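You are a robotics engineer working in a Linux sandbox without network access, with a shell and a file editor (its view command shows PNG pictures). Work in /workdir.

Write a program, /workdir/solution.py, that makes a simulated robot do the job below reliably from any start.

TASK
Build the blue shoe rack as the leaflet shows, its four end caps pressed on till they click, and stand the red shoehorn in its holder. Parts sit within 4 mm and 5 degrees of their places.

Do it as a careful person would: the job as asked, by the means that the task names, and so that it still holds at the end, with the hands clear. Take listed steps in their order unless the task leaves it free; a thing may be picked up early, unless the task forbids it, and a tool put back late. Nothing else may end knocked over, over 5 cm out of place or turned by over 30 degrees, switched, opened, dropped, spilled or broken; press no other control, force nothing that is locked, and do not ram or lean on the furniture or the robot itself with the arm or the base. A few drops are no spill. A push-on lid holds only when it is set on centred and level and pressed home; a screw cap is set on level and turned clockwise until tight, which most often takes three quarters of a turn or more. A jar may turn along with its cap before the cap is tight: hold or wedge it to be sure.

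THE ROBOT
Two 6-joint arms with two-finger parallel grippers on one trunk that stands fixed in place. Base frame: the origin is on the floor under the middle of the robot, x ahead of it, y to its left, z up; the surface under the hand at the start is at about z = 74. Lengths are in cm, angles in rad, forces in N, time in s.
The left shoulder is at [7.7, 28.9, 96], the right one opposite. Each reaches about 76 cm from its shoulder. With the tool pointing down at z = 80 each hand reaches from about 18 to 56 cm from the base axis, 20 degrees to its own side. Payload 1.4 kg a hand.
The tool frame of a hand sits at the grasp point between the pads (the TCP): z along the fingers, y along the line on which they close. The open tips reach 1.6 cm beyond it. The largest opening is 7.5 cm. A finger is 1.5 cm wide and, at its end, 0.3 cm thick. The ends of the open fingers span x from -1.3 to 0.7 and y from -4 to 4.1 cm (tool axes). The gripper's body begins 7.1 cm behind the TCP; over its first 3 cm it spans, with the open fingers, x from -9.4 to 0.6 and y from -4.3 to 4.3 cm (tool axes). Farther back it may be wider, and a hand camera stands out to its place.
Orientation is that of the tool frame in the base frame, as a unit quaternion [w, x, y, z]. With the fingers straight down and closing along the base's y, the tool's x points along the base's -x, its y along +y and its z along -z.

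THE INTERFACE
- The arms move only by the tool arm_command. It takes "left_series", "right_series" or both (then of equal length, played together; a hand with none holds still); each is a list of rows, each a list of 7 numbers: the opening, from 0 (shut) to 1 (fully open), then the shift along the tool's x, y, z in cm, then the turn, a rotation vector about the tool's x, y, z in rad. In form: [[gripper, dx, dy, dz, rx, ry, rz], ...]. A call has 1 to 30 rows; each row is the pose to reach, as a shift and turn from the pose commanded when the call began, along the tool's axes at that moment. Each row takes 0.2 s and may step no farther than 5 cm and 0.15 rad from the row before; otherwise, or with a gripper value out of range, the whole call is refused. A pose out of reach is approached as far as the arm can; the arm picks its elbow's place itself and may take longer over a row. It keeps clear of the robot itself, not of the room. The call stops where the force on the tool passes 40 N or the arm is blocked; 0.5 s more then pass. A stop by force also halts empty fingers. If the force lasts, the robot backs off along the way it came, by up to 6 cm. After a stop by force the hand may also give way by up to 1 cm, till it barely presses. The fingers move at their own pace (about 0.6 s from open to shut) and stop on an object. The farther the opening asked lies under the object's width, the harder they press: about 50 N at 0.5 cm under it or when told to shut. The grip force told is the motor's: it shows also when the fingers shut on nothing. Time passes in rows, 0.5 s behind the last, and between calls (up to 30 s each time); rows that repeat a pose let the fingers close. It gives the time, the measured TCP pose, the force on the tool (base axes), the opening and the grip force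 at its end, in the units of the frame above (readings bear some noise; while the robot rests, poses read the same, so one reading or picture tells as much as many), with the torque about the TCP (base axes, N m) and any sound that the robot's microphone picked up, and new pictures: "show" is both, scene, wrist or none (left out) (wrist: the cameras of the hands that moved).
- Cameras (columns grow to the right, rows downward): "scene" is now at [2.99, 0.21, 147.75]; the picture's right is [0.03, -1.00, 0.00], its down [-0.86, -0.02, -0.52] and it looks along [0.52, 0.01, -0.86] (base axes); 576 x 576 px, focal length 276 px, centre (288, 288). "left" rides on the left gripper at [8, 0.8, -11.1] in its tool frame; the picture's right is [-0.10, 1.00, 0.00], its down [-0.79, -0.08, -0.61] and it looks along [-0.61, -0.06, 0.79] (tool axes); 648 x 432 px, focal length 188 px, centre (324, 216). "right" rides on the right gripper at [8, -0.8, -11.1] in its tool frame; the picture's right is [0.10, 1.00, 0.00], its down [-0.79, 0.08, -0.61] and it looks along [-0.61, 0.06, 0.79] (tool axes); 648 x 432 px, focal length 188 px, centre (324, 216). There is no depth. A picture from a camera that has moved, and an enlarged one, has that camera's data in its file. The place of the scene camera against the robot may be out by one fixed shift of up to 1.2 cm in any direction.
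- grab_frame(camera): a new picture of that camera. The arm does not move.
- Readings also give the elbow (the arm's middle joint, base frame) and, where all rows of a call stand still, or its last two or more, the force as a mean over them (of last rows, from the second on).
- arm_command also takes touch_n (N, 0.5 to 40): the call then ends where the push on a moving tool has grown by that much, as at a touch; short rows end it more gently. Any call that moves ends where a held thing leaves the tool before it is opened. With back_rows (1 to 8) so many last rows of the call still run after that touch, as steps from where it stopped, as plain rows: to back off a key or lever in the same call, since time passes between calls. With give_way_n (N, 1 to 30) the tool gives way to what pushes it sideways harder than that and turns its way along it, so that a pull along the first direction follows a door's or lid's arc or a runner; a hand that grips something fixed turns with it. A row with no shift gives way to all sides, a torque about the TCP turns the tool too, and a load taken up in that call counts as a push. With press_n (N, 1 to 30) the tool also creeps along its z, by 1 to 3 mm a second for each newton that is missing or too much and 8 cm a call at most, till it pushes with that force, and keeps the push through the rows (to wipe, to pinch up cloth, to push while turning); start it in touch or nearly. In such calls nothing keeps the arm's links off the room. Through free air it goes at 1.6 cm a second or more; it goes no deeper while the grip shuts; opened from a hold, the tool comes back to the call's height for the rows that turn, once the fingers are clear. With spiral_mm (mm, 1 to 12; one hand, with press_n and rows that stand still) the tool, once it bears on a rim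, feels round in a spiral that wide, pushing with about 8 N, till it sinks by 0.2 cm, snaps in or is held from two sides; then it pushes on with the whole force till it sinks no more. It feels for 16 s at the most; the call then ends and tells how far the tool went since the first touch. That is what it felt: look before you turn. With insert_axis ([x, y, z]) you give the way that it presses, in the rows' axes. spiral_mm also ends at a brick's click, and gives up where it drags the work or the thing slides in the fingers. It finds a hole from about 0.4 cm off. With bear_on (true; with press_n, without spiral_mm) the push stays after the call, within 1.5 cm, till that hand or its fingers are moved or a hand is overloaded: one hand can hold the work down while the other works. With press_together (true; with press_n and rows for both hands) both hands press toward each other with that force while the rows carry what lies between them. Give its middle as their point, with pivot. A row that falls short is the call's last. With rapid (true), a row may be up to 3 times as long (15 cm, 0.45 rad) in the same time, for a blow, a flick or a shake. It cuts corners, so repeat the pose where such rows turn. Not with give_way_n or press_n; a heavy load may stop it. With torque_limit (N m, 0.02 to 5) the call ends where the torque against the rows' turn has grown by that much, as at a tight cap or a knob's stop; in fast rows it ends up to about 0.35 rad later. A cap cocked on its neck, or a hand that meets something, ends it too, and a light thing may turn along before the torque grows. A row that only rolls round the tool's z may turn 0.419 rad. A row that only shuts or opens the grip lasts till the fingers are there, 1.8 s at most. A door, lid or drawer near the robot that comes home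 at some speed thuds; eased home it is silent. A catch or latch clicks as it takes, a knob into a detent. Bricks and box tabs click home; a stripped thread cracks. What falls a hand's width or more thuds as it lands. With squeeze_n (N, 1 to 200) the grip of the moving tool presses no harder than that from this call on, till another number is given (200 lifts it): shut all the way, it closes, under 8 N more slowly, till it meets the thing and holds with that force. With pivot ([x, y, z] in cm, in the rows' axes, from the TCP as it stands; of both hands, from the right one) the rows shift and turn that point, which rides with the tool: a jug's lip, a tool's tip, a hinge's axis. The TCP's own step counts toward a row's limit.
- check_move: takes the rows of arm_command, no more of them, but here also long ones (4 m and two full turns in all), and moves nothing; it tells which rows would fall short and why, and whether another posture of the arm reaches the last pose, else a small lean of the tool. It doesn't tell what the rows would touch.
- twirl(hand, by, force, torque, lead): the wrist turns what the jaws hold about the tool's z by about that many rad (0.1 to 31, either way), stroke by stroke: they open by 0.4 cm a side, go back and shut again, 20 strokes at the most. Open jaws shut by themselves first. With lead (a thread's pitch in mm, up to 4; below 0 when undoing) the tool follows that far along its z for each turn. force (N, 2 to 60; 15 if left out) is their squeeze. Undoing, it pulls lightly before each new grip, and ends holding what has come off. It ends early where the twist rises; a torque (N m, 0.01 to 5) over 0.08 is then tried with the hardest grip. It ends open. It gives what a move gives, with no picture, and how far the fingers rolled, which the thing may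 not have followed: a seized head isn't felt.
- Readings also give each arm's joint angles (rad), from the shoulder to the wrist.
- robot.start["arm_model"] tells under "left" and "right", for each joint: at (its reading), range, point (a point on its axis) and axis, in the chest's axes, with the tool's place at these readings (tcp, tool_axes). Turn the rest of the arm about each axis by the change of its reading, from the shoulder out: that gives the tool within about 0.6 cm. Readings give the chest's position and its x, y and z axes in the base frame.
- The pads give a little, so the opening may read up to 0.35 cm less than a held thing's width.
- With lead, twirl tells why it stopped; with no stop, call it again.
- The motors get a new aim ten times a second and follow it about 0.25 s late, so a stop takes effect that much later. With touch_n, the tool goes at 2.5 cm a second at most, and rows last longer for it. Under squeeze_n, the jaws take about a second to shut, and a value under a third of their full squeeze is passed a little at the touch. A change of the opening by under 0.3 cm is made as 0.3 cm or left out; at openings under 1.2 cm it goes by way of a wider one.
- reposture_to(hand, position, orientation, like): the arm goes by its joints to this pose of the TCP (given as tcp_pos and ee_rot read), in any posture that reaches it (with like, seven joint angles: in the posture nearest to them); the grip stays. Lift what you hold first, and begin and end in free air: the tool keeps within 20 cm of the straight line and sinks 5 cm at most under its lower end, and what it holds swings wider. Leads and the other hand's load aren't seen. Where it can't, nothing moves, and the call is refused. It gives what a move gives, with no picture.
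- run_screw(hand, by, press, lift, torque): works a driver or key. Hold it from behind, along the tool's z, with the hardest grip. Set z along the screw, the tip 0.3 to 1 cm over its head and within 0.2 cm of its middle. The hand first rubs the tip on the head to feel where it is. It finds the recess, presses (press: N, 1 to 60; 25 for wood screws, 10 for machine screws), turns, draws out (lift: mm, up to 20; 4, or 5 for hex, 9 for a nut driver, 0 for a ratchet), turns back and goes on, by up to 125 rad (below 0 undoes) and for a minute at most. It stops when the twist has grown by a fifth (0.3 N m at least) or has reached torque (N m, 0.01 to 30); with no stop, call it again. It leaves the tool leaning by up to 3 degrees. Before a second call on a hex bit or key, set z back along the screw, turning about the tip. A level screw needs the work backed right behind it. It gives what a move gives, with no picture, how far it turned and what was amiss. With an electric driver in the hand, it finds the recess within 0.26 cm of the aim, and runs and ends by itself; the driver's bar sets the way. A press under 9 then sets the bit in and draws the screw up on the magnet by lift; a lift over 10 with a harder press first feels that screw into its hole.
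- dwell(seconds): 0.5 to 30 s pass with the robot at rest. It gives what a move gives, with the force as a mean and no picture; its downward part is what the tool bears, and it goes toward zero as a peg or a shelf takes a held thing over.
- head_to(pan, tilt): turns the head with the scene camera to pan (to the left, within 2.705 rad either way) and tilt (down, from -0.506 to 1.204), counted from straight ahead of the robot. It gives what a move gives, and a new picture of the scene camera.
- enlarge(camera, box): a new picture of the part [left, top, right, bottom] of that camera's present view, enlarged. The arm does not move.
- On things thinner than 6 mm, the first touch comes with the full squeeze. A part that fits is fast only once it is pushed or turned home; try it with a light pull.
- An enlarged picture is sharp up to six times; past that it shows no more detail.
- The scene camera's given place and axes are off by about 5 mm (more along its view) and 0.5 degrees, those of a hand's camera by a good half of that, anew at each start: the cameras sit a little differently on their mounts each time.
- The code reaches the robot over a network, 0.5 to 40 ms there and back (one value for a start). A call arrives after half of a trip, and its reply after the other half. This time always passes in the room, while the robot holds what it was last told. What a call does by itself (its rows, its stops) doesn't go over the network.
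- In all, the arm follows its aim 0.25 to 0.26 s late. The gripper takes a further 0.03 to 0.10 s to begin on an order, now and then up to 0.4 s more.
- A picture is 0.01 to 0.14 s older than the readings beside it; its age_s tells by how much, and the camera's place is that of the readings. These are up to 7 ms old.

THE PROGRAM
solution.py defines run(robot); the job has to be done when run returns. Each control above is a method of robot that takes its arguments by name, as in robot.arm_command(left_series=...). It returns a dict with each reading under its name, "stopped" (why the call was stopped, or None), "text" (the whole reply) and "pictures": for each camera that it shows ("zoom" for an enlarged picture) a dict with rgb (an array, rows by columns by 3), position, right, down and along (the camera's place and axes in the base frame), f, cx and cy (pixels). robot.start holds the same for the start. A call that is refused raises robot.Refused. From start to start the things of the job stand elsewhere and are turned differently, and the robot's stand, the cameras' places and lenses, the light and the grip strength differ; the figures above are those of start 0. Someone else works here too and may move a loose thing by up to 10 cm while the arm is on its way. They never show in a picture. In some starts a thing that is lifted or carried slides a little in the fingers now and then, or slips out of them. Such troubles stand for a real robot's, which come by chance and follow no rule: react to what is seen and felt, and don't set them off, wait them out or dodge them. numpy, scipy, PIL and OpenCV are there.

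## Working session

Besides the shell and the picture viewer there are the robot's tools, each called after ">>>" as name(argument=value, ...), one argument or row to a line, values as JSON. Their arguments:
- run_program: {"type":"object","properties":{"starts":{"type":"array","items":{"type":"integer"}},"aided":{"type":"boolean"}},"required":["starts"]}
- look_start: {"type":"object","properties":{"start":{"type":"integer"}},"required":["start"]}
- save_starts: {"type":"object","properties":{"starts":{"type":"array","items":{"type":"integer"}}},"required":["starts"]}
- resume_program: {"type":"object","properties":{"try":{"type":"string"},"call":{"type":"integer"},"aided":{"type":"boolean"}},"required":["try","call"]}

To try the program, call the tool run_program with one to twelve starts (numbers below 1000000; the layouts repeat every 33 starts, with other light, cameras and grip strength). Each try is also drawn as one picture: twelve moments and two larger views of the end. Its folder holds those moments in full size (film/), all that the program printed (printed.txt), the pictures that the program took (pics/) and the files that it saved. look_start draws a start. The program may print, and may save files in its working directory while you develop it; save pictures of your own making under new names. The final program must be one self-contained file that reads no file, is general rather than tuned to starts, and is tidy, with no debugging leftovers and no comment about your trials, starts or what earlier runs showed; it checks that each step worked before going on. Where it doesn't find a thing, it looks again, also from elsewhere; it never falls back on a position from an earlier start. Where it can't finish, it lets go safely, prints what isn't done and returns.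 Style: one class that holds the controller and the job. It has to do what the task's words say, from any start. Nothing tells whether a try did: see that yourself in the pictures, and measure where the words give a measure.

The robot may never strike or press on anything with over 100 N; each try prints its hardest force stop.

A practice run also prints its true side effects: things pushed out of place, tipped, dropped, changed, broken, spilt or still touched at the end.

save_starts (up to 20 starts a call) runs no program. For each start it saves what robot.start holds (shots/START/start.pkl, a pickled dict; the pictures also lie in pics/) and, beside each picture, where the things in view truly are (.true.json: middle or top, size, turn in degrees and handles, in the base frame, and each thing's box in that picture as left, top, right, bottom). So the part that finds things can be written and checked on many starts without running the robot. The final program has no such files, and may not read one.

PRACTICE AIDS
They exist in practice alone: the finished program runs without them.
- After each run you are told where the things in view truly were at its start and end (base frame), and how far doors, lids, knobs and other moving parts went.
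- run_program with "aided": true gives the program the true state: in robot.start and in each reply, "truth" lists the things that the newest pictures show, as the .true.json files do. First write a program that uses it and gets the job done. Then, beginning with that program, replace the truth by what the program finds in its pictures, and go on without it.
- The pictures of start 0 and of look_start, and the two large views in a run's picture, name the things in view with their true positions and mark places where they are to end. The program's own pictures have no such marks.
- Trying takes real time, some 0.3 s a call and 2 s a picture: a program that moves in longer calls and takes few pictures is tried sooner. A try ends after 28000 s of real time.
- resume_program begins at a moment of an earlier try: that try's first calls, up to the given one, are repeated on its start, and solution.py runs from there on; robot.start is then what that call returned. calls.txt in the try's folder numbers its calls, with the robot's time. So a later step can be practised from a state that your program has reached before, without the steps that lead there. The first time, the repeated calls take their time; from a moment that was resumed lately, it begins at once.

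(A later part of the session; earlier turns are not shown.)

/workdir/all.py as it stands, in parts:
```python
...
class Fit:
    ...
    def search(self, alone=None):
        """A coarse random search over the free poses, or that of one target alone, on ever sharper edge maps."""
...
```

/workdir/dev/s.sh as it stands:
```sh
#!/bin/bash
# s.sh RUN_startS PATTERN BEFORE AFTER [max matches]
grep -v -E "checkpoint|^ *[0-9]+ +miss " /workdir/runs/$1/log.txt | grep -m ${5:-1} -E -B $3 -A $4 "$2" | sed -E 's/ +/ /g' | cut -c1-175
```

>>> run_program(
  starts=[106,133,134,136,137,138,139,143,144,151,140,147],
  aided=true,
)

```text
start 106: the program ran to its end; ended at 1662 s after 1075 calls; force stops 0; side effects: none; picture: runs/029_start106/film.png
truly, at the start (base frame, cm): blue rack foot middle [43.8, 2.2, 75.8], turned -25.0 degrees; steel rail middle [53.0, 46.6, 76.0], turned 3.0 degrees; steel rail middle [53.1, 43.5, 76.0], turned 3.0 degrees; steel rail middle [53.3, 40.4, 76.0], turned 3.0 degrees; steel rail middle [53.5, 37.3, 76.0], turned 3.0 degrees; steel rail middle [53.6, 34.2, 76.0], turned 3.0 degrees; steel rail middle [53.8, 31.1, 76.0], turned 3.0 degrees; steel rail middle [53.9, 28.0, 76.0], turned 3.0 degrees; steel rail middle [54.1, 24.9, 76.0], turned 3.0 degrees; grey rack post middle [43.1, -31.1, 84.1], turned -93.0 degrees; grey rack post middle [47.8, -31.3, 84.1], turned -93.0 degrees; grey rack post middle [52.5, -31.5, 84.1], turned -93.0 degrees; grey rack post middle [57.2, -31.7, 84.1], turned -93.0 degrees; blue side frame middle [65.5, -29.5, 75.3], turned 166.0 degrees; blue side frame middle [35.5, -24.7, 75.3], turned 87.0 degrees; red shoehorn middle [38.4, -31.3, 82.1], turned -93.0 degrees
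truly, at the end (base frame, cm): blue rack foot middle [40.6, -4.1, 75.8], turned -50.0 degrees; steel rail middle [35.4, -7.1, 91.7], turned -50.0 degrees; steel rail middle [41.5, -2.1, 76.9], turned -50.0 degrees; steel rail middle [44.6, 0.5, 76.9], turned -50.0 degrees; steel rail middle [38.4, -4.5, 77.0], turned -50.0 degrees; steel rail middle [35.5, -7.3, 76.9], turned -50.0 degrees; steel rail middle [41.6, -2.1, 91.7], turned -50.0 degrees; steel rail middle [44.6, 0.5, 91.7], turned -50.0 degrees; steel rail middle [38.5, -4.6, 91.7], turned -50.0 degrees; grey rack post middle [56.2, -7.4, 84.3], turned -81.0 degrees; grey rack post middle [38.8, 13.3, 84.3], turned -51.0 degrees; grey rack post middle [41.2, -20.0, 84.3], turned -139.0 degrees; grey rack post middle [23.8, 0.7, 84.3], turned -139.0 degrees; blue side frame middle [48.7, -13.7, 91.1], turned 130.0 degrees; blue side frame middle [31.3, 7.0, 91.1], turned -50.0 degrees; red shoehorn middle [47.3, -18.3, 82.3], turned -50.0 degrees
Setback: the side frame is not where it was
Setback: the left arm was stopped on its way

start 133: the program ran to its end; ended at 1670 s after 1045 calls; force stops 0; side effects: none; picture: runs/029_start133/film.png
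truly, at the start (base frame, cm): blue rack foot middle [56.3, -7.3, 75.8], turned -89.0 degrees; steel rail middle [55.6, 38.1, 76.0], turned -8.0 degrees; steel rail middle [55.2, 35.0, 76.0], turned -8.0 degrees; steel rail middle [54.8, 31.9, 76.0], turned -8.0 degrees; steel rail middle [54.3, 28.9, 76.0], turned -8.0 degrees; steel rail middle [53.9, 25.8, 76.0], turned -8.0 degrees; steel rail middle [53.5, 22.7, 76.0], turned -8.0 degrees; steel rail middle [53.1, 19.6, 76.0], turned -8.0 degrees; steel rail middle [52.7, 16.6, 76.0], turned -8.0 degrees; grey rack post middle [48.9, -45.2, 84.1], turned -93.0 degrees; grey rack post middle [53.5, -45.5, 84.1], turned -93.0 degrees; grey rack post middle [58.2, -45.8, 84.1], turned -93.0 degrees; grey rack post middle [62.9, -46.0, 84.1], turned -93.0 degrees; blue side frame middle [52.6, -27.0, 75.3], turned -94.0 degrees; blue side frame middle [28.1, -19.7, 75.3], turned -10.0 degrees; red shoehorn middle [44.1, -45.5, 82.1], turned -93.0 degrees
truly, at the end (base frame, cm): blue rack foot middle [39.3, -6.7, 75.8], turned -54.0 degrees; steel rail middle [33.8, -9.4, 91.7], turned -54.0 degrees; steel rail middle [43.6, -2.5, 77.0], turned -54.0 degrees; steel rail middle [40.4, -4.8, 76.9], turned -54.0 degrees; steel rail middle [37.0, -7.0, 77.0], turned -54.0 degrees; steel rail middle [33.9, -9.5, 76.9], turned -54.0 degrees; steel rail middle [43.5, -2.5, 91.7], turned -54.0 degrees; steel rail middle [40.3, -4.9, 91.7], turned -54.0 degrees; steel rail middle [37.1, -7.1, 91.7], turned -54.0 degrees; grey rack post middle [38.6, 10.7, 84.3], turned -83.0 degrees; grey rack post middle [54.6, -11.1, 84.3], turned -111.0 degrees; grey rack post middle [22.8, -0.8, 84.3], turned -98.0 degrees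; grey rack post middle [38.8, -22.6, 84.3], turned -132.0 degrees; blue side frame middle [46.7, -16.9, 91.1], turned 126.0 degrees; blue side frame middle [30.7, 5.0, 91.1], turned -54.0 degrees; red shoehorn middle [45.0, -21.4, 82.3], turned -54.0 degrees

start 134: the program ran to its end; ended at 1645 s after 1048 calls; force stops 0; side effects: none; picture: runs/029_start134/film.png
truly, at the start (base frame, cm): blue rack foot middle [41.6, -4.2, 75.8], turned 99.0 degrees; steel rail middle [48.3, 41.2, 76.0], turned 3.0 degrees; steel rail middle [48.5, 38.1, 76.0], turned 3.0 degrees; steel rail middle [48.6, 35.0, 76.0], turned 3.0 degrees; steel rail middle [48.8, 31.9, 76.0], turned 3.0 degrees; steel rail middle [48.9, 28.9, 76.0], turned 3.0 degrees; steel rail middle [49.1, 25.8, 76.0], turned 3.0 degrees; steel rail middle [49.3, 22.7, 76.0], turned 3.0 degrees; steel rail middle [49.4, 19.6, 76.0], turned 3.0 degrees; grey rack post middle [46.2, -40.5, 84.1], turned -87.0 degrees; grey rack post middle [50.9, -40.3, 84.1], turned -87.0 degrees; grey rack post middle [55.6, -40.0, 84.1], turned -87.0 degrees; grey rack post middle [60.3, -39.8, 84.1], turned -87.0 degrees; blue side frame middle [60.0, -7.8, 75.3], turned -178.0 degrees; blue side frame middle [53.7, -23.6, 75.3], turned 93.0 degrees; red shoehorn middle [41.6, -41.2, 82.1], turned -87.0 degrees
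truly, at the end (base frame, cm): blue rack foot middle [37.8, -4.7, 75.8], turned -50.0 degrees; steel rail middle [32.5, -7.8, 91.7], turned -50.0 degrees; steel rail middle [41.9, -0.2, 76.9], turned -50.0 degrees; steel rail middle [38.6, -2.6, 76.9], turned -51.0 degrees; steel rail middle [32.6, -7.8, 76.9], turned -51.0 degrees; steel rail middle [35.6, -5.2, 76.9], turned -51.0 degrees; steel rail middle [41.8, -0.2, 91.7], turned -50.0 degrees; steel rail middle [38.7, -2.6, 91.7], turned -50.0 degrees; steel rail middle [35.7, -5.3, 91.7], turned -50.0 degrees; grey rack post middle [53.3, -8.1, 84.3], turned -95.0 degrees; grey rack post middle [36.1, 12.7, 84.3], turned -63.0 degrees; grey rack post middle [38.2, -20.6, 84.3], turned -137.0 degrees; grey rack post middle [21.0, 0.2, 84.3], turned -25.0 degrees; blue side frame middle [28.6, 6.4, 91.1], turned -50.0 degrees; blue side frame middle [45.8, -14.4, 91.1], turned 130.0 degrees; red shoehorn middle [44.4, -18.9, 82.3], turned -50.0 degrees

start 136: the program ran to its end; ended at 1693 s after 1058 calls; force stops 1, the hardest at 41 N; side effects: none; picture: runs/029_start136/film.png
truly, at the start (base frame, cm): blue rack foot middle [42.8, 6.9, 75.8], turned -95.0 degrees; steel rail middle [43.7, 51.1, 76.0], turned 10.0 degrees; steel rail middle [44.2, 48.1, 76.0], turned 10.0 degrees; steel rail middle [44.7, 45.0, 76.0], turned 10.0 degrees; steel rail middle [45.3, 41.9, 76.0], turned 10.0 degrees; steel rail middle [45.8, 38.9, 76.0], turned 10.0 degrees; steel rail middle [46.3, 35.8, 76.0], turned 10.0 degrees; steel rail middle [46.9, 32.8, 76.0], turned 10.0 degrees; steel rail middle [47.4, 29.7, 76.0], turned 10.0 degrees; grey rack post middle [50.4, -25.6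, 84.1], turned -81.0 degrees; grey rack post middle [55.1, -24.9, 84.1], turned -81.0 degrees; grey rack post middle [59.7, -24.2, 84.1], turned -81.0 degrees; grey rack post middle [64.4, -23.5, 84.1], turned -81.0 degrees; blue side frame middle [61.5, -39.2, 75.3], turned -76.0 degrees; blue side frame middle [56.1, -16.7, 75.3], turned 95.0 degrees; red shoehorn middle [45.9, -26.8, 82.1], turned -81.0 degrees
truly, at the end (base frame, cm): blue rack foot middle [37.7, -1.7, 75.8], turned -62.0 degrees; steel rail middle [32.0, -3.6, 91.7], turned -62.0 degrees; steel rail middle [42.6, 2.0, 91.7], turned -62.0 degrees; steel rail middle [31.9, -3.5, 76.9], turned -62.0 degrees; steel rail middle [42.6, 1.9, 76.9], turned -62.0 degrees; steel rail middle [39.1, 0.1, 76.9], turned -62.0 degrees; steel rail middle [35.6, -1.9, 76.9], turned -62.0 degrees; steel rail middle [39.1, 0.0, 91.7], turned -62.0 degrees; steel rail middle [35.6, -1.8, 91.7], turned -62.0 degrees; grey rack post middle [39.6, 15.7, 84.3], turned -74.0 degrees; grey rack post middle [52.2, -8.2, 84.3], turned -107.0 degrees; grey rack post middle [22.3, 6.6, 84.3], turned -96.0 degrees; grey rack post middle [34.9, -17.3, 84.3], turned -138.0 degrees; blue side frame middle [43.6, -12.7, 91.1], turned 118.0 degrees; blue side frame middle [31.0, 11.1, 91.1], turned -62.0 degrees; red shoehorn middle [41.3, -17.0, 82.3], turned -62.0 degrees
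Setback: the side frame is not where it was

start 137: the program ran to its end; ended at 1649 s after 1034 calls; force stops 0; side effects: none; picture: runs/029_start137/film.png
truly, at the start (base frame, cm): blue rack foot middle [45.3, 4.0, 75.8], turned -164.0 degrees; steel rail middle [44.5, 46.5, 76.0], turned 16.0 degrees; steel rail middle [45.3, 43.5, 76.0], turned 16.0 degrees; steel rail middle [46.2, 40.6, 76.0], turned 16.0 degrees; steel rail middle [47.0, 37.6, 76.0], turned 16.0 degrees; steel rail middle [47.9, 34.6, 76.0], turned 16.0 degrees; steel rail middle [48.7, 31.6, 76.0], turned 16.0 degrees; steel rail middle [49.6, 28.6, 76.0], turned 16.0 degrees; steel rail middle [50.4, 25.7, 76.0], turned 16.0 degrees; grey rack post middle [47.3, -33.5, 84.1], turned -91.0 degrees; grey rack post middle [52.0, -33.6, 84.1], turned -91.0 degrees; grey rack post middle [56.7, -33.7, 84.1], turned -91.0 degrees; grey rack post middle [61.4, -33.8, 84.1], turned -91.0 degrees; blue side frame middle [41.4, -15.5, 75.3], turned 93.0 degrees; blue side frame middle [48.2, -20.1, 75.3], turned 92.0 degrees; red shoehorn middle [42.6, -33.9, 82.1], turned -91.0 degrees
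truly, at the end (base frame, cm): blue rack foot middle [38.9, -5.8, 75.8], turned -54.0 degrees; steel rail middle [36.7, -6.3, 91.7], turned -54.0 degrees; steel rail middle [33.4, -8.6, 76.9], turned -54.0 degrees; steel rail middle [43.2, -1.7, 76.9], turned -54.0 degrees; steel rail middle [40.0, -4.0, 76.9], turned -54.0 degrees; steel rail middle [36.8, -6.3, 76.9], turned -54.0 degrees; steel rail middle [39.9, -3.9, 91.7], turned -54.0 degrees; steel rail middle [43.2, -1.6, 91.8], turned -54.0 degrees; steel rail middle [33.5, -8.7, 91.7], turned -54.0 degrees; grey rack post middle [38.3, 11.6, 84.3], turned -69.0 degrees; grey rack post middle [54.1, -10.3, 84.3], turned -98.0 degrees; grey rack post middle [22.4, 0.1, 84.3], turned -100.0 degrees; grey rack post middle [38.2, -21.8, 84.3], turned -145.0 degrees; blue side frame middle [30.4, 5.9, 91.1], turned -54.0 degrees; blue side frame middle [46.2, -16.1, 91.1], turned 126.0 degrees; red shoehorn middle [44.5, -20.5, 82.3], turned -54.0 degrees

start 138: the program ran to its end; ended at 1741 s after 1033 calls; force stops 0; side effects: none; picture: runs/029_start138/film.png
truly, at the start (base frame, cm): blue rack foot middle [50.9, 3.0, 75.8], turned -102.0 degrees; steel rail middle [46.7, 48.0, 76.0], turned -6.0 degrees; steel rail middle [46.4, 44.9, 76.0], turned -6.0 degrees; steel rail middle [46.0, 41.8, 76.0], turned -6.0 degrees; steel rail middle [45.7, 38.8, 76.0], turned -6.0 degrees; steel rail middle [45.4, 35.7, 76.0], turned -6.0 degrees; steel rail middle [45.0, 32.6, 76.0], turned -6.0 degrees; steel rail middle [44.7, 29.5, 76.0], turned -6.0 degrees; steel rail middle [44.4, 26.4, 76.0], turned -6.0 degrees; grey rack post middle [37.3, -32.6, 84.1], turned -93.0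 degrees; grey rack post middle [42.0, -32.9, 84.1], turned -93.0 degrees; grey rack post middle [46.7, -33.2, 84.1], turned -93.0 degrees; grey rack post middle [51.4, -33.4, 84.1], turned -93.0 degrees; blue side frame middle [33.3, -6.4, 75.3], turned -180.0 degrees; blue side frame middle [53.5, -23.2, 75.3], turned 102.0 degrees; red shoehorn middle [32.6, -32.8, 82.1], turned -93.0 degrees
truly, at the end (base frame, cm): blue rack foot middle [38.2, -6.3, 75.8], turned -53.0 degrees; steel rail middle [36.1, -6.8, 91.7], turned -53.0 degrees; steel rail middle [36.1, -6.8, 77.0], turned -53.0 degrees; steel rail middle [32.9, -9.2, 77.0], turned -53.0 degrees; steel rail middle [42.5, -2.1, 76.9], turned -53.0 degrees; steel rail middle [39.3, -4.4, 76.9], turned -53.0 degrees; steel rail middle [42.5, -1.9, 91.7], turned -54.0 degrees; steel rail middle [39.3, -4.4, 91.7], turned -53.0 degrees; steel rail middle [32.9, -9.2, 91.7], turned -53.0 degrees; grey rack post middle [37.5, 11.1, 84.3], turned -85.0 degrees; grey rack post middle [53.6, -10.6, 84.3], turned -110.0 degrees; grey rack post middle [21.7, -0.5, 84.3], turned -102.0 degrees; grey rack post middle [37.8, -22.2, 84.3], turned -141.0 degrees; blue side frame middle [29.6, 5.3, 91.1], turned -54.0 degrees; blue side frame middle [45.7, -16.4, 91.1], turned 127.0 degrees; red shoehorn middle [44.1, -20.9, 82.3], turned -53.0 degrees

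start 139: the program ran to its end; ended at 1612 s after 1030 calls; force stops 0; side effects: none; picture: runs/029_start139/film.png
truly, at the start (base frame, cm): blue rack foot middle [43.8, 2.2, 75.8], turned -25.0 degrees; steel rail middle [53.0, 46.6, 76.0], turned 3.0 degrees; steel rail middle [53.1, 43.5, 76.0], turned 3.0 degrees; steel rail middle [53.3, 40.4, 76.0], turned 3.0 degrees; steel rail middle [53.5, 37.3, 76.0], turned 3.0 degrees; steel rail middle [53.6, 34.2, 76.0], turned 3.0 degrees; steel rail middle [53.8, 31.1, 76.0], turned 3.0 degrees; steel rail middle [53.9, 28.0, 76.0], turned 3.0 degrees; steel rail middle [54.1, 24.9, 76.0], turned 3.0 degrees; grey rack post middle [43.1, -31.1, 84.1], turned -93.0 degrees; grey rack post middle [47.8, -31.3, 84.1], turned -93.0 degrees; grey rack post middle [52.5, -31.5, 84.1], turned -93.0 degrees; grey rack post middle [57.2, -31.7, 84.1], turned -93.0 degrees; blue side frame middle [65.5, -29.5, 75.3], turned 166.0 degrees; blue side frame middle [35.5, -24.7, 75.3], turned 87.0 degrees; red shoehorn middle [38.4, -31.3, 82.1], turned -93.0 degrees
truly, at the end (base frame, cm): blue rack foot middle [40.2, -4.2, 75.8], turned -50.0 degrees; steel rail middle [35.0, -7.3, 91.7], turned -50.0 degrees; steel rail middle [41.3, -2.3, 91.7], turned -50.0 degrees; steel rail middle [44.2, 0.4, 91.7], turned -50.0 degrees; steel rail middle [38.1, -4.8, 76.9], turned -50.0 degrees; steel rail middle [35.1, -7.3, 76.9], turned -50.0 degrees; steel rail middle [41.1, -2.1, 76.9], turned -50.0 degrees; steel rail middle [44.2, 0.5, 76.9], turned -50.0 degrees; steel rail middle [38.2, -4.7, 91.7], turned -50.0 degrees; grey rack post middle [55.8, -7.5, 84.3], turned -94.0 degrees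; grey rack post middle [38.4, 13.2, 84.3], turned -50.0 degrees; grey rack post middle [40.8, -20.1, 84.3], turned -139.0 degrees; grey rack post middle [23.4, 0.6, 84.3], turned -142.0 degrees; blue side frame middle [30.9, 6.9, 91.1], turned -50.0 degrees; blue side frame middle [48.4, -13.8, 91.1], turned 130.0 degrees; red shoehorn middle [47.0, -18.3, 82.3], turned -50.0 degrees
Setback: the end cap is not where it was

start 143: the program ran to its end; ended at 1689 s after 1063 calls; force stops 0; side effects: none; picture: runs/029_start143/film.png
truly, at the start (base frame, cm): blue rack foot middle [52.6, -2.8, 75.8], turned 94.0 degrees; steel rail middle [44.3, 40.2, 76.0], turned -12.0 degrees; steel rail middle [43.7, 37.2, 76.0], turned -12.0 degrees; steel rail middle [43.0, 34.2, 76.0], turned -12.0 degrees; steel rail middle [42.4, 31.1, 76.0], turned -12.0 degrees; steel rail middle [41.8, 28.1, 76.0], turned -12.0 degrees; steel rail middle [41.1, 25.1, 76.0], turned -12.0 degrees; steel rail middle [40.5, 22.0, 76.0], turned -12.0 degrees; steel rail middle [39.9, 19.0, 76.0], turned -12.0 degrees; grey rack post middle [50.6, -31.0, 84.1], turned -85.0 degrees; grey rack post middle [55.3, -30.6, 84.1], turned -85.0 degrees; grey rack post middle [60.0, -30.2, 84.1], turned -85.0 degrees; grey rack post middle [64.7, -29.9, 84.1], turned -85.0 degrees; blue side frame middle [76.4, -32.0, 75.3], turned -173.0 degrees; blue side frame middle [50.8, -23.1, 75.3], turned 98.0 degrees; red shoehorn middle [46.0, -31.9, 82.1], turned -85.0 degrees
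truly, at the end (base frame, cm): blue rack foot middle [39.3, -4.3, 75.8], turned -42.0 degrees; steel rail middle [42.7, 0.8, 91.7], turned -42.0 degrees; steel rail middle [37.1, -5.0, 91.7], turned -42.0 degrees; steel rail middle [37.3, -5.1, 76.9], turned -42.0 degrees; steel rail middle [39.9, -2.1, 76.9], turned -42.0 degrees; steel rail middle [42.6, 0.8, 77.0], turned -42.0 degrees; steel rail middle [34.5, -8.0, 91.7], turned -42.0 degrees; steel rail middle [34.6, -8.0, 76.9], turned -42.0 degrees; steel rail middle [40.1, -2.3, 91.7], turned -42.0 degrees; grey rack post middle [55.2, -5.4, 84.3], turned -54.0 degrees; grey rack post middle [35.1, 12.7, 84.3], turned -74.0 degrees; grey rack post middle [42.1, -19.9, 84.3], turned -133.0 degrees; grey rack post middle [22.0, -1.9, 84.3], turned 3.0 degrees; blue side frame middle [28.5, 5.4, 91.1], turned -42.0 degrees; blue side frame middle [48.7, -12.7, 91.1], turned 138.0 degrees; red shoehorn middle [47.9, -17.4, 82.3], turned -42.0 degrees

start 144: the program ran to its end; ended at 1757 s after 1112 calls; force stops 0; side effects: none; picture: runs/029_start144/film.png
truly, at the start (base frame, cm): blue rack foot middle [38.7, 7.6, 75.8], turned -9.0 degrees; steel rail middle [43.1, 49.7, 76.0], turned 6.0 degrees; steel rail middle [43.4, 46.7, 76.0], turned 6.0 degrees; steel rail middle [43.7, 43.6, 76.0], turned 6.0 degrees; steel rail middle [44.1, 40.5, 76.0], turned 6.0 degrees; steel rail middle [44.4, 37.4, 76.0], turned 6.0 degrees; steel rail middle [44.7, 34.3, 76.0], turned 6.0 degrees; steel rail middle [45.1, 31.2, 76.0], turned 6.0 degrees; steel rail middle [45.4, 28.2, 76.0], turned 6.0 degrees; grey rack post middle [49.3, -30.3, 84.1], turned -82.0 degrees; grey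 rack post middle [54.0, -29.6, 84.1], turned -82.0 degrees; grey rack post middle [58.6, -28.9, 84.1], turned -82.0 degrees; grey rack post middle [63.3, -28.2, 84.1], turned -82.0 degrees; blue side frame middle [54.7, -13.8, 75.3], turned -89.0 degrees; blue side frame middle [31.5, -23.7, 75.3], turned 19.0 degrees; red shoehorn middle [44.8, -31.4, 82.1], turned -82.0 degrees
truly, at the end (base frame, cm): blue rack foot middle [39.6, -4.0, 75.8], turned -49.0 degrees; steel rail middle [34.4, -7.2, 91.7], turned -49.0 degrees; steel rail middle [40.5, -2.0, 91.7], turned -49.0 degrees; steel rail middle [43.6, 0.6, 91.7], turned -49.0 degrees; steel rail middle [40.5, -2.0, 76.9], turned -49.0 degrees; steel rail middle [34.4, -7.1, 76.9], turned -49.0 degrees; steel rail middle [37.5, -4.5, 76.9], turned -49.0 degrees; steel rail middle [43.5, 0.7, 76.9], turned -49.0 degrees; steel rail middle [37.4, -4.5, 91.7], turned -49.0 degrees; grey rack post middle [55.2, -7.1, 84.3], turned -79.0 degrees; grey rack post middle [37.6, 13.4, 84.3], turned -49.0 degrees; grey rack post middle [40.3, -19.9, 84.3], turned -139.0 degrees; grey rack post middle [22.8, 0.6, 84.3], turned -18.0 degrees; blue side frame middle [30.2, 7.0, 91.1], turned -49.0 degrees; blue side frame middle [47.8, -13.5, 91.1], turned 131.0 degrees; red shoehorn middle [46.5, -18.1, 82.3], turned -49.0 degrees

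start 151: the program ran to its end; ended at 1455 s after 1011 calls; force stops 0; side effects: none; picture: runs/029_start151/film.png
truly, at the start (base frame, cm): blue rack foot middle [47.5, 1.7, 75.8], turned 10.0 degrees; steel rail middle [47.5, 45.1, 76.0], turned 5.0 degrees; steel rail middle [47.8, 42.0, 76.0], turned 5.0 degrees; steel rail middle [48.0, 38.9, 76.0], turned 5.0 degrees; steel rail middle [48.3, 35.8, 76.0], turned 5.0 degrees; steel rail middle [48.6, 32.8, 76.0], turned 5.0 degrees; steel rail middle [48.8, 29.7, 76.0], turned 5.0 degrees; steel rail middle [49.1, 26.6, 76.0], turned 5.0 degrees; steel rail middle [49.4, 23.5, 76.0], turned 5.0 degrees; grey rack post middle [45.7, -32.6, 84.1], turned -85.0 degrees; grey rack post middle [50.4, -32.2, 84.1], turned -85.0 degrees; grey rack post middle [55.1, -31.8, 84.1], turned -85.0 degrees; grey rack post middle [59.8, -31.4, 84.1], turned -85.0 degrees; blue side frame middle [60.2, -17.9, 75.3], turned -102.0 degrees; blue side frame middle [53.2, -26.7, 75.3], turned 95.0 degrees; red shoehorn middle [41.1, -33.5, 82.1], turned -85.0 degrees
truly, at the end (base frame, cm): blue rack foot middle [39.2, -1.8, 75.8], turned -50.0 degrees; steel rail middle [33.8, -4.8, 91.7], turned -50.0 degrees; steel rail middle [43.2, 2.8, 76.9], turned -50.0 degrees; steel rail middle [40.1, 0.3, 76.9], turned -50.0 degrees; steel rail middle [37.1, -2.4, 77.0], turned -50.0 degrees; steel rail middle [34.0, -4.9, 76.9], turned -50.0 degrees; steel rail middle [43.2, 2.7, 91.7], turned -50.0 degrees; steel rail middle [40.1, 0.1, 91.7], turned -50.0 degrees; steel rail middle [37.0, -2.5, 91.7], turned -50.0 degrees; grey rack post middle [37.4, 15.6, 84.3], turned -40.0 degrees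; grey rack post middle [54.8, -5.2, 84.3], turned -61.0 degrees; grey rack post middle [22.4, 3.0, 84.3], turned -106.0 degrees; grey rack post middle [39.7, -17.7, 84.3], turned -142.0 degrees; blue side frame middle [29.8, 9.3, 91.1], turned -50.0 degrees; blue side frame middle [47.2, -11.5, 91.1], turned 130.0 degrees; red shoehorn middle [45.9, -15.9, 82.3], turned -50.0 degrees

start 140: the program ran to its end; ended at 1650 s after 1023 calls; force stops 0; side effects: none; picture: runs/029_start140/film.png
truly, at the start (base frame, cm): blue rack foot middle [55.9, 8.8, 75.8], turned -88.0 degrees; steel rail middle [49.0, 52.3, 76.0], turned -5.0 degrees; steel rail middle [48.7, 49.2, 76.0], turned -5.0 degrees; steel rail middle [48.5, 46.1, 76.0], turned -5.0 degrees; steel rail middle [48.2, 43.0, 76.0], turned -5.0 degrees; steel rail middle [48.0, 40.0, 76.0], turned -5.0 degrees; steel rail middle [47.7, 36.9, 76.0], turned -5.0 degrees; steel rail middle [47.5, 33.8, 76.0], turned -5.0 degrees; steel rail middle [47.2, 30.7, 76.0], turned -5.0 degrees; grey rack post middle [59.2, -25.6, 84.1], turned -85.0 degrees; grey rack post middle [63.9, -25.2, 84.1], turned -85.0 degrees; grey rack post middle [68.5, -24.7, 84.1], turned -85.0 degrees; grey rack post middle [73.2, -24.3, 84.1], turned -85.0 degrees; blue side frame middle [50.2, -10.7, 75.3], turned -88.0 degrees; blue side frame middle [50.9, -15.6, 75.3], turned 92.0 degrees; red shoehorn middle [54.6, -26.5, 82.1], turned -85.0 degrees
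truly, at the end (base frame, cm): blue rack foot middle [42.3, -4.4, 75.8], turned -45.0 degrees; steel rail middle [40.2, -5.1, 91.7], turned -45.0 degrees; steel rail middle [37.3, -8.0, 91.7], turned -45.0 degrees; steel rail middle [45.8, 0.5, 91.7], turned -45.0 degrees; steel rail middle [40.2, -5.1, 76.9], turned -45.0 degrees; steel rail middle [43.0, -2.3, 76.9], turned -45.0 degrees; steel rail middle [45.9, 0.5, 76.9], turned -45.0 degrees; steel rail middle [37.4, -8.0, 76.9], turned -45.0 degrees; steel rail middle [43.1, -2.4, 91.7], turned -45.0 degrees; grey rack post middle [58.1, -6.3, 84.3], turned -77.0 degrees; grey rack post middle [38.9, 12.7, 84.3], turned -93.0 degrees; grey rack post middle [44.3, -20.2, 84.3], turned -136.0 degrees; grey rack post middle [25.1, -1.2, 84.3], turned -9.0 degrees; blue side frame middle [32.0, 5.8, 91.1], turned -45.0 degrees; blue side frame middle [51.2, -13.3, 91.1], turned 135.0 degrees; red shoehorn middle [50.3, -17.9, 82.3], turned -45.0 degrees

start 147: the program ran to its end; ended at 1670 s after 1062 calls; force stops 0; side effects: none; picture: runs/029_start147/film.png
truly, at the start (base frame, cm): blue rack foot middle [52.1, 12.9, 75.8], turned -86.0 degrees; steel rail middle [51.9, 55.7, 76.0], turned -3.0 degrees; steel rail middle [51.7, 52.6, 76.0], turned -3.0 degrees; steel rail middle [51.5, 49.5, 76.0], turned -3.0 degrees; steel rail middle [51.3, 46.4, 76.0], turned -3.0 degrees; steel rail middle [51.1, 43.3, 76.0], turned -3.0 degrees; steel rail middle [51.0, 40.3, 76.0], turned -3.0 degrees; steel rail middle [50.8, 37.2, 76.0], turned -3.0 degrees; steel rail middle [50.6, 34.1, 76.0], turned -3.0 degrees; grey rack post middle [51.2, -22.7, 84.1], turned -87.0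 degrees; grey rack post middle [55.9, -22.5, 84.1], turned -87.0 degrees; grey rack post middle [60.6, -22.2, 84.1], turned -87.0 degrees; grey rack post middle [65.3, -21.9, 84.1], turned -87.0 degrees; blue side frame middle [29.8, 0.7, 75.3], turned -19.0 degrees; blue side frame middle [54.3, -11.5, 75.3], turned -115.0 degrees; red shoehorn middle [46.6, -23.5, 82.1], turned -87.0 degrees
truly, at the end (base frame, cm): blue rack foot middle [38.9, -1.0, 75.8], turned -54.0 degrees; steel rail middle [33.5, -3.7, 91.7], turned -54.0 degrees; steel rail middle [40.0, 0.9, 91.7], turned -54.0 degrees; steel rail middle [43.2, 3.3, 91.7], turned -54.0 degrees; steel rail middle [33.6, -3.9, 76.9], turned -54.0 degrees; steel rail middle [36.7, -1.5, 77.0], turned -54.0 degrees; steel rail middle [40.0, 0.9, 77.0], turned -54.0 degrees; steel rail middle [43.1, 3.4, 76.9], turned -54.0 degrees; steel rail middle [36.7, -1.5, 91.7], turned -54.0 degrees; grey rack post middle [38.2, 16.5, 84.3], turned -53.0 degrees; grey rack post middle [54.2, -5.3, 84.3], turned -54.0 degrees; grey rack post middle [22.4, 4.9, 84.3], turned -96.0 degrees; grey rack post middle [38.4, -16.9, 84.3], turned -138.0 degrees; blue side frame middle [30.3, 10.7, 91.1], turned -54.0 degrees; blue side frame middle [46.3, -11.1, 91.1], turned 126.0 degrees; red shoehorn middle [44.7, -15.5, 82.3], turned -54.0 degrees
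Setback: the foot slipped out of the fingers
```

```bash
cd /workdir; cp -r src old/src_029; for d in runs/029_*; do echo -n "$(grep -c 'heard.*snap' $d/log.txt) "; done; echo; grep -h -o -E "heard[^/]*" runs/029_*/log.txt | sort | uniq -c; dev/s.sh 029_start106 "not where it was" 14 1;  dev/s.sh 029_start106 "stopped on its way" 8 8; dev/s.sh 029_start136 "force" 6 6; python3 - <<'E'
import glob,re,numpy as np,collections
st=collections.defaultdict(list)
for d in sorted(glob.glob('/workdir/runs/029_*')):
    for l in open(d+'/log.txt'):
        m=re.search(r'SPOT (\w+) \[(.*?)\]',l)
        if m:
            v=np.array([float(x) for x in m[2].split()]); st[m[1],0 if v[2]>-1.2 else 2 if v[2]>-3.4 else 5].append(v)
for k in sorted(st):
    v=np.abs(st[k]); print(k,len(v),'y: med %.2f p90 %.2f max %.2f'%tuple(np.percentile(v[:,1],[50,90,100])),'x: med %.2f p90 %.2f max %.2f'%tuple(np.percentile(v[:,0],[50,90,100])))
E
```

```text
4 4 4 4 4 4 4 4 4 4 4 4 
     44 heard: snap
      4 heard: snap 
 656 obs#97 OK CAP 0.92/172 moved 0.00 
 656 obs#98 OK CAP 0.99/172 moved 0.00 
 656 obs#99 OK CAP 0.90/172 moved 0.00 
 656 inspect c429
 656 INSPECT 3 FO 0.92 RA 0.96 RA 0.94 RA 0.85 RA 0.63 PO 0.94 PO 0.95 PO 0.93 PO 0.96
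 656 fit_part side frame(13.5 0.0 15.8|0) c432
 656 next_move (48.0 -14.1 89.8|-50) => Plan(3.1 right FRAME@(30.4 -24.7 76.2|h-4 t10 l0) ->(48.0 -14.1 89.8|-50))
 656 pick Plan(3.1 right FRAME@(30.4 -24.7 76.2|h-4 t10 l0) ->(48.0 -14.1 89.8|-50)) c432
 656 path right 2.2 3 to (29.5 -24.7 81.1|h-4 t10 l0) gaps [2.5 0.37]
 667 obs#100 FAIL FRAME 0.62/261 moved 0.00 | FRAME err [5.24 1.18 0. ]
 667 obs#101 FAIL FRAME 0.63/258 moved 0.00 | FRAME err [5.24 1.18 0. ]
 667 obs#102 FAIL FRAME 0.63/257 moved 0.00 | FRAME err [5.24 1.18 0. ]
 670 fingers 3.85 -> 3.86 F [-0.3 -0.1 2. ]
 671 lose FRAME(34.5 -25.0 74.0|-94) c437
 671 !! Setback the side frame is not where it was
 671 !! Setback the side frame is not where it was
 832 SPOT FRAME [ 0.04 0.08 -0.18]
 834 fingers 0 -> 2.53 F [-3.8 11.1 4.4]
 836 obs#130 OK FRAME 0.84/205 moved 0.37 | FRAME err [-0.49 0.22 0.01]
 836 set_down left (29.0 24.0 74.0|160) c548
 836 path left 2.2 None to (27.9 20.6 83.2|h70 t22 l9) gaps [1.27 2.5 ]
 836 path left 1.4 None to (27.9 20.6 83.2|h70 t22 l9) gaps [1.27 2.5 ]
 836 path left 0.8 4 to (27.9 20.6 83.2|h70 t22 l9) gaps [1.27 2.5 ]
 843 cmd 24 {} at [ 40.12 -24.4 95.14] lag [ 9.32 12.43 8.34] F [ 3.3 -8.7 -0.7] w 2.53 None | left hand out of reach, approached as far as the arm can: row 6 (row 6: the arm 
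 843 !! Setback the left arm was stopped on its way
 843 !! Setback the left arm was stopped on its way
 843 !! Setback the left arm was stopped on its way
 843 put_away left c549
 843 set_down left (29.0 24.0 74.0|160) c549
 843 path left 2.2 None to (27.9 20.6 83.2|h70 t22 l9) gaps [0.97 2.5 ]
 843 path left 1.4 4 to (27.9 20.6 83.2|h70 t22 l9) gaps [0.97 2.5 ]
 871 obs#131 OK FRAME 0.86/200 moved 0.02 | FRAME err [0.24 0.03 0.03]
 875 let_go left None c557
1029 cmd 3 {} at [40.22 16.1 93.52] lag [-1.07 2.36 -2. ] F [-2.7 0.5 20.6] w 1.94 None | 
1030 cmd 3 {} at [40.14 16.15 93.32] lag [-1.43 2.74 -2.19] F [-3.1 0.5 21.2] w 1.94 None | 
1031 cmd 3 {} at [40.04 16.26 93.09] lag [-1.74 3.05 -2.34] F [-2.4 -0.2 21. ] w 1.94 None | 
1032 cmd 3 {} at [39.83 16.35 92.89] lag [-1.9 3.29 -2.52] F [-0.2 -1.6 24.4] w 1.94 None | 
1033 cmd 3 {} at [39.73 16.31 92.83] lag [-2.01 3.6 -2.85] F [-2.6 0.5 29.6] w 1.94 None | 
1034 cmd 3 {} at [39.83 16.33 92.78] lag [-2.26 3.86 -3.19] F [-5.2 -0.2 31.9] w 1.94 None | 
1036 cmd 3 {} at [40.17 15.85 93.6 ] lag [-2.81 4.61 -4.4 ] F [-2.5 2.3 13.9] w 1.94 stopped in row 3 (left hand): the force on the tool passed its limit at 41 N (the readings
1037 cmd 5 {} at [40.07 15.88 93.74] lag [-0.29 0.38 0.09] F [-3.9 -0.8 6.1] w 1.94 None | stops so far: 1, the hardest at 41 N
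1037 press left => None
1037 let_go left FOOT(37.4 -1.3 74.0|-63) c657
1039 fingers 3.0 -> 3.02 F [4.4 0.4 6.5]
1042 obs#150 OK FOOT 0.91/1089 CAP 0.88/625 POST 0.85/96 moved 0.18 0.39 
1042 press_from_above left CAP(39.9 15.4 92.6|-63) c663
('CAP', 0) 52 y: med 0.04 p90 0.16 max 0.24 x: med 0.07 p90 0.26 max 0.64
('CAP', 2) 52 y: med 0.11 p90 0.26 max 0.39 x: med 0.08 p90 0.24 max 0.44
('CAP', 5) 57 y: med 0.25 p90 0.62 max 0.86 x: med 0.22 p90 0.72 max 1.24
('FOOT', 0) 16 y: med 0.07 p90 0.11 max 0.13 x: med 0.07 p90 0.17 max 0.27
('FOOT', 2) 16 y: med 0.10 p90 0.24 max 0.32 x: med 0.06 p90 0.16 max 0.33
('FOOT', 5) 19 y: med 0.34 p90 0.84 max 1.25 x: med 0.20 p90 0.87 max 0.94
('FRAME', 0) 42 y: med 0.05 p90 0.12 max 0.22 x: med 0.05 p90 0.15 max 0.33
('FRAME', 2) 42 y: med 0.06 p90 0.21 max 0.29 x: med 0.08 p90 0.19 max 0.24
('FRAME', 5) 44 y: med 0.23 p90 0.71 max 1.23 x: med 0.17 p90 0.72 max 0.94
('HORN', 0) 12 y: med 0.07 p90 0.10 max 0.12 x: med 0.04 p90 0.14 max 0.15
('HORN', 2) 12 y: med 0.08 p90 0.26 max 0.35 x: med 0.04 p90 0.08 max 0.21
('HORN', 5) 20 y: med 0.77 p90 1.33 max 1.63 x: med 0.12 p90 0.64 max 1.15
('POST', 0) 48 y: med 0.06 p90 0.15 max 0.23 x: med 0.11 p90 0.19 max 0.44
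('POST', 2) 48 y: med 0.08 p90 0.20 max 0.26 x: med 0.07 p90 0.21 max 0.54
('POST', 5) 52 y: med 0.12 p90 0.34 max 0.61 x: med 0.28 p90 0.60 max 0.74
('RAIL', 0) 96 y: med 0.04 p90 0.11 max 0.27 x: med 0.07 p90 0.17 max 0.32
('RAIL', 2) 96 y: med 0.11 p90 0.23 max 0.36 x: med 0.07 p90 0.18 max 0.32
('RAIL', 5) 98 y: med 0.16 p90 0.34 max 0.71 x: med 0.23 p90 0.59 max 0.82
```

```bash
cd /workdir && dev/s.sh 029_start136 "force" 22 22 | cut -c1-150; python3 - <<'E'
import glob,re,numpy as np,collections
out=[]
for d in sorted(glob.glob('/workdir/runs/02[89]_*')):
    F=[];above=0;tilt=''
    for l in open(d+'/log.txt'):
        if 'fit_part end cap' in l: F=[];above=0
        if 'path' in l: tilt=re.search(r'\|(.*?)\)',l)[1]; side=l.split()[2][0]
        if 'press_from_above' in l: above+=1
        m=re.search(r'cmd .* F \[(.*?)\]',l)
        if m:
            F.append(float(m[1].split()[2]))
            if 'snap' in l: out.append((max(F),len(F),above,side,tilt,d[-12:]))
out.sort(reverse=True)
for o in out[:14]: print(o)
print(np.percentile([o[0] for o in out],[10,50,90]), sum(o[2]>0 for o in out),len(out))
E
```

```text
 973 obs#146 OK CAP 0.71/139 moved 0.05 
 973 SPOT CAP [-0.38 -0.12 0. ]
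 978 settle x2 from [-0.38 -0.12 0. ] [-0.09 0.11 0.04]
 980 fingers 0 -> 1.94 F [-1.6 1.5 3. ]
 982 insert left end cap(-13.5 9.8 18.4|0) c622
 982 path left 2.2 4 to (39.8 16.0 97.8|h-78 t44 l0) gaps [0.51 2. ]
1002 obs#147 OK FOOT 0.88/901 CAP 0.84/412 POST 0.87/94 moved 0.15 0.15 
1016 settle x3 from [-1.94 0.63 -1.19] [-0.05 0.03 0. ]
1016 obs#148 OK FOOT 0.88/896 CAP 0.84/388 POST 0.91/95 moved 0.08 0.00 
1021 LOWER end cap from [-0.03 0.08 0.36] got 1.32 of 1.5 trail [ 0.12 -0.26 0.16] F [-0.6 -0.7 1.1] -> [-3.1 0.3 3.2]
1021 obs#149 OK FOOT 0.93/985 CAP 0.85/388 POST 0.83/96 moved 0.07 0.03 
1023 cmd 3 {} at [39.82 16.07 93.85] lag [-0.04 0.19 -0.36] F [2.6 1.6 9.6] w 1.94 None | 
1024 cmd 3 {} at [39.83 15.95 93.77] lag [-0.09 0.5 -0.68] F [-1.7 2.5 13.2] w 1.94 None | 
1025 cmd 3 {} at [39.89 15.84 93.68] lag [-0.21 0.97 -1. ] F [ 0.3 2.4 14.1] w 1.94 None | 
1026 cmd 3 {} at [39.89 15.8 93.64] lag [-0.32 1.51 -1.35] F [-1.4 3.4 15.8] w 1.94 None | 
1028 cmd 3 {} at [40.07 15.92 93.6 ] lag [-0.63 1.99 -1.7 ] F [-3. 1.8 17.1] w 1.94 None | 
1029 cmd 3 {} at [40.22 16.1 93.52] lag [-1.07 2.36 -2. ] F [-2.7 0.5 20.6] w 1.94 None | 
1030 cmd 3 {} at [40.14 16.15 93.32] lag [-1.43 2.74 -2.19] F [-3.1 0.5 21.2] w 1.94 None | 
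1031 cmd 3 {} at [40.04 16.26 93.09] lag [-1.74 3.05 -2.34] F [-2.4 -0.2 21. ] w 1.94 None | 
1032 cmd 3 {} at [39.83 16.35 92.89] lag [-1.9 3.29 -2.52] F [-0.2 -1.6 24.4] w 1.94 None | 
1033 cmd 3 {} at [39.73 16.31 92.83] lag [-2.01 3.6 -2.85] F [-2.6 0.5 29.6] w 1.94 None | 
1034 cmd 3 {} at [39.83 16.33 92.78] lag [-2.26 3.86 -3.19] F [-5.2 -0.2 31.9] w 1.94 None | 
1036 cmd 3 {} at [40.17 15.85 93.6 ] lag [-2.81 4.61 -4.4 ] F [-2.5 2.3 13.9] w 1.94 stopped in row 3 (left hand): the force on the tool passed its li
1037 cmd 5 {} at [40.07 15.88 93.74] lag [-0.29 0.38 0.09] F [-3.9 -0.8 6.1] w 1.94 None | stops so far: 1, the hardest at 41 N
1037 press left => None
1037 let_go left FOOT(37.4 -1.3 74.0|-63) c657
1039 fingers 3.0 -> 3.02 F [4.4 0.4 6.5]
1042 obs#150 OK FOOT 0.91/1089 CAP 0.88/625 POST 0.85/96 moved 0.18 0.39 
1042 press_from_above left CAP(39.9 15.4 92.6|-63) c663
1047 fingers 0 -> 0.0 F [-1.7 -0.1 -2.4]
1054 settle x3 from [ 2.45 -0.01 -2.05] [ 0.02 0.07 -0.19]
1056 cmd 3 {} at [39.89 16.65 95.92] lag [-0.22 0.24 -0.31] F [-0.2 -0.8 3.7] w 0.0 None | stops so far: 1, the hardest at 41 N
1057 cmd 3 {} at [39.98 16.45 95.82] lag [-0.54 0.69 -0.6 ] F [-3.6 0. 3.8] w 0.0 None | stops so far: 1, the hardest at 41 N
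1058 cmd 3 {} at [40.08 16.53 95.74] lag [-1. 1.1 -0.9] F [-2.2 -0.3 6.5] w 0.0 None | stops so far: 1, the hardest at 41 N
1059 cmd 3 {} at [39.89 16.63 95.65] lag [-1.32 1.5 -1.19] F [ 3.4 0.3 12.1] w 0.0 None | stops so far: 1, the hardest at 41 N
1060 cmd 3 {} at [39.93 16.73 95.57] lag [-1.76 1.86 -1.49] F [-2.3 -1.4 11.6] w 0.0 None | stops so far: 1, the hardest at 41 N
1061 cmd 3 {} at [39.78 16.81 95.44] lag [-2.07 2.19 -1.74] F [ 0.4 -0.1 16.5] w 0.0 None | heard: snap / stops so far: 1, the hardest at 41 N
1063 cmd 8 {} at [40.01 16.58 95.82] lag [-0.34 0.31 -0.17] F [ 4. -0.6 5.4] w 0.0 None | stops so far: 1, the hardest at 41 N
1063 press left => None
1066 obs#151 OK FOOT 0.84/1062 CAP 0.94/631 POST 0.97/95 moved 0.07 0.12 
1066 fit_part end cap(13.5 9.8 18.4|0) c679
1066 next_move (52.3 -8.9 92.4|-63) => Plan(5.8 right CAP@(68.5 -21.1 75.9|h0 t38 l0) ->(52.3 -8.9 92.4|-63))
1066 pick Plan(5.8 right CAP@(68.5 -21.1 75.9|h0 t38 l0) ->(52.3 -8.9 92.4|-63)) c679
1066 path left 2.2 2 to (27.2 30.1 111.9|h-26 t43 l14) gaps [2.5 2.5]
1078 path right 2.2 3 to (65.4 -21.1 79.8|h0 t38 l0) gaps [2.5 1.2]
(31.9, 19, 1, 'l', 'h-78 t44 l0', '029_start136')
(30.8, 14, 0, 'r', 'h25 t30 l-0', '028_start116')
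(28.9, 15, 0, 'r', 'h83 t38 l-0', '028_start102')
(26.3, 13, 0, 'r', 'h51 t30 l-0', '028_start108')
(23.5, 9, 0, 'r', 'h40 t30 l-0', '029_start134')
(23.0, 4, 0, 'r', 'h16 t0 l-0', '028_start112')
(22.6, 4, 0, 'r', 'h40 t10 l-0', '029_start144')
(22.4, 4, 0, 'r', 'h126 t0 l-0', '029_start133')
(22.3, 8, 0, 'r', 'h36 t30 l-0', '029_start138')
(22.3, 4, 0, 'r', 'h36 t10 l0', '029_start147')
(21.9, 5, 0, 'r', 'h115 t30 l-0', '029_start151')
(21.6, 11, 0, 'r', 'h55 t30 l0', '029_start151')
(21.6, 6, 0, 'r', 'h51 t30 l0', '029_start137')
(21.4, 7, 0, 'r', 'h-29 t30 l0', '028_start112')
[13.3  18.4  22.26] 1 92
```

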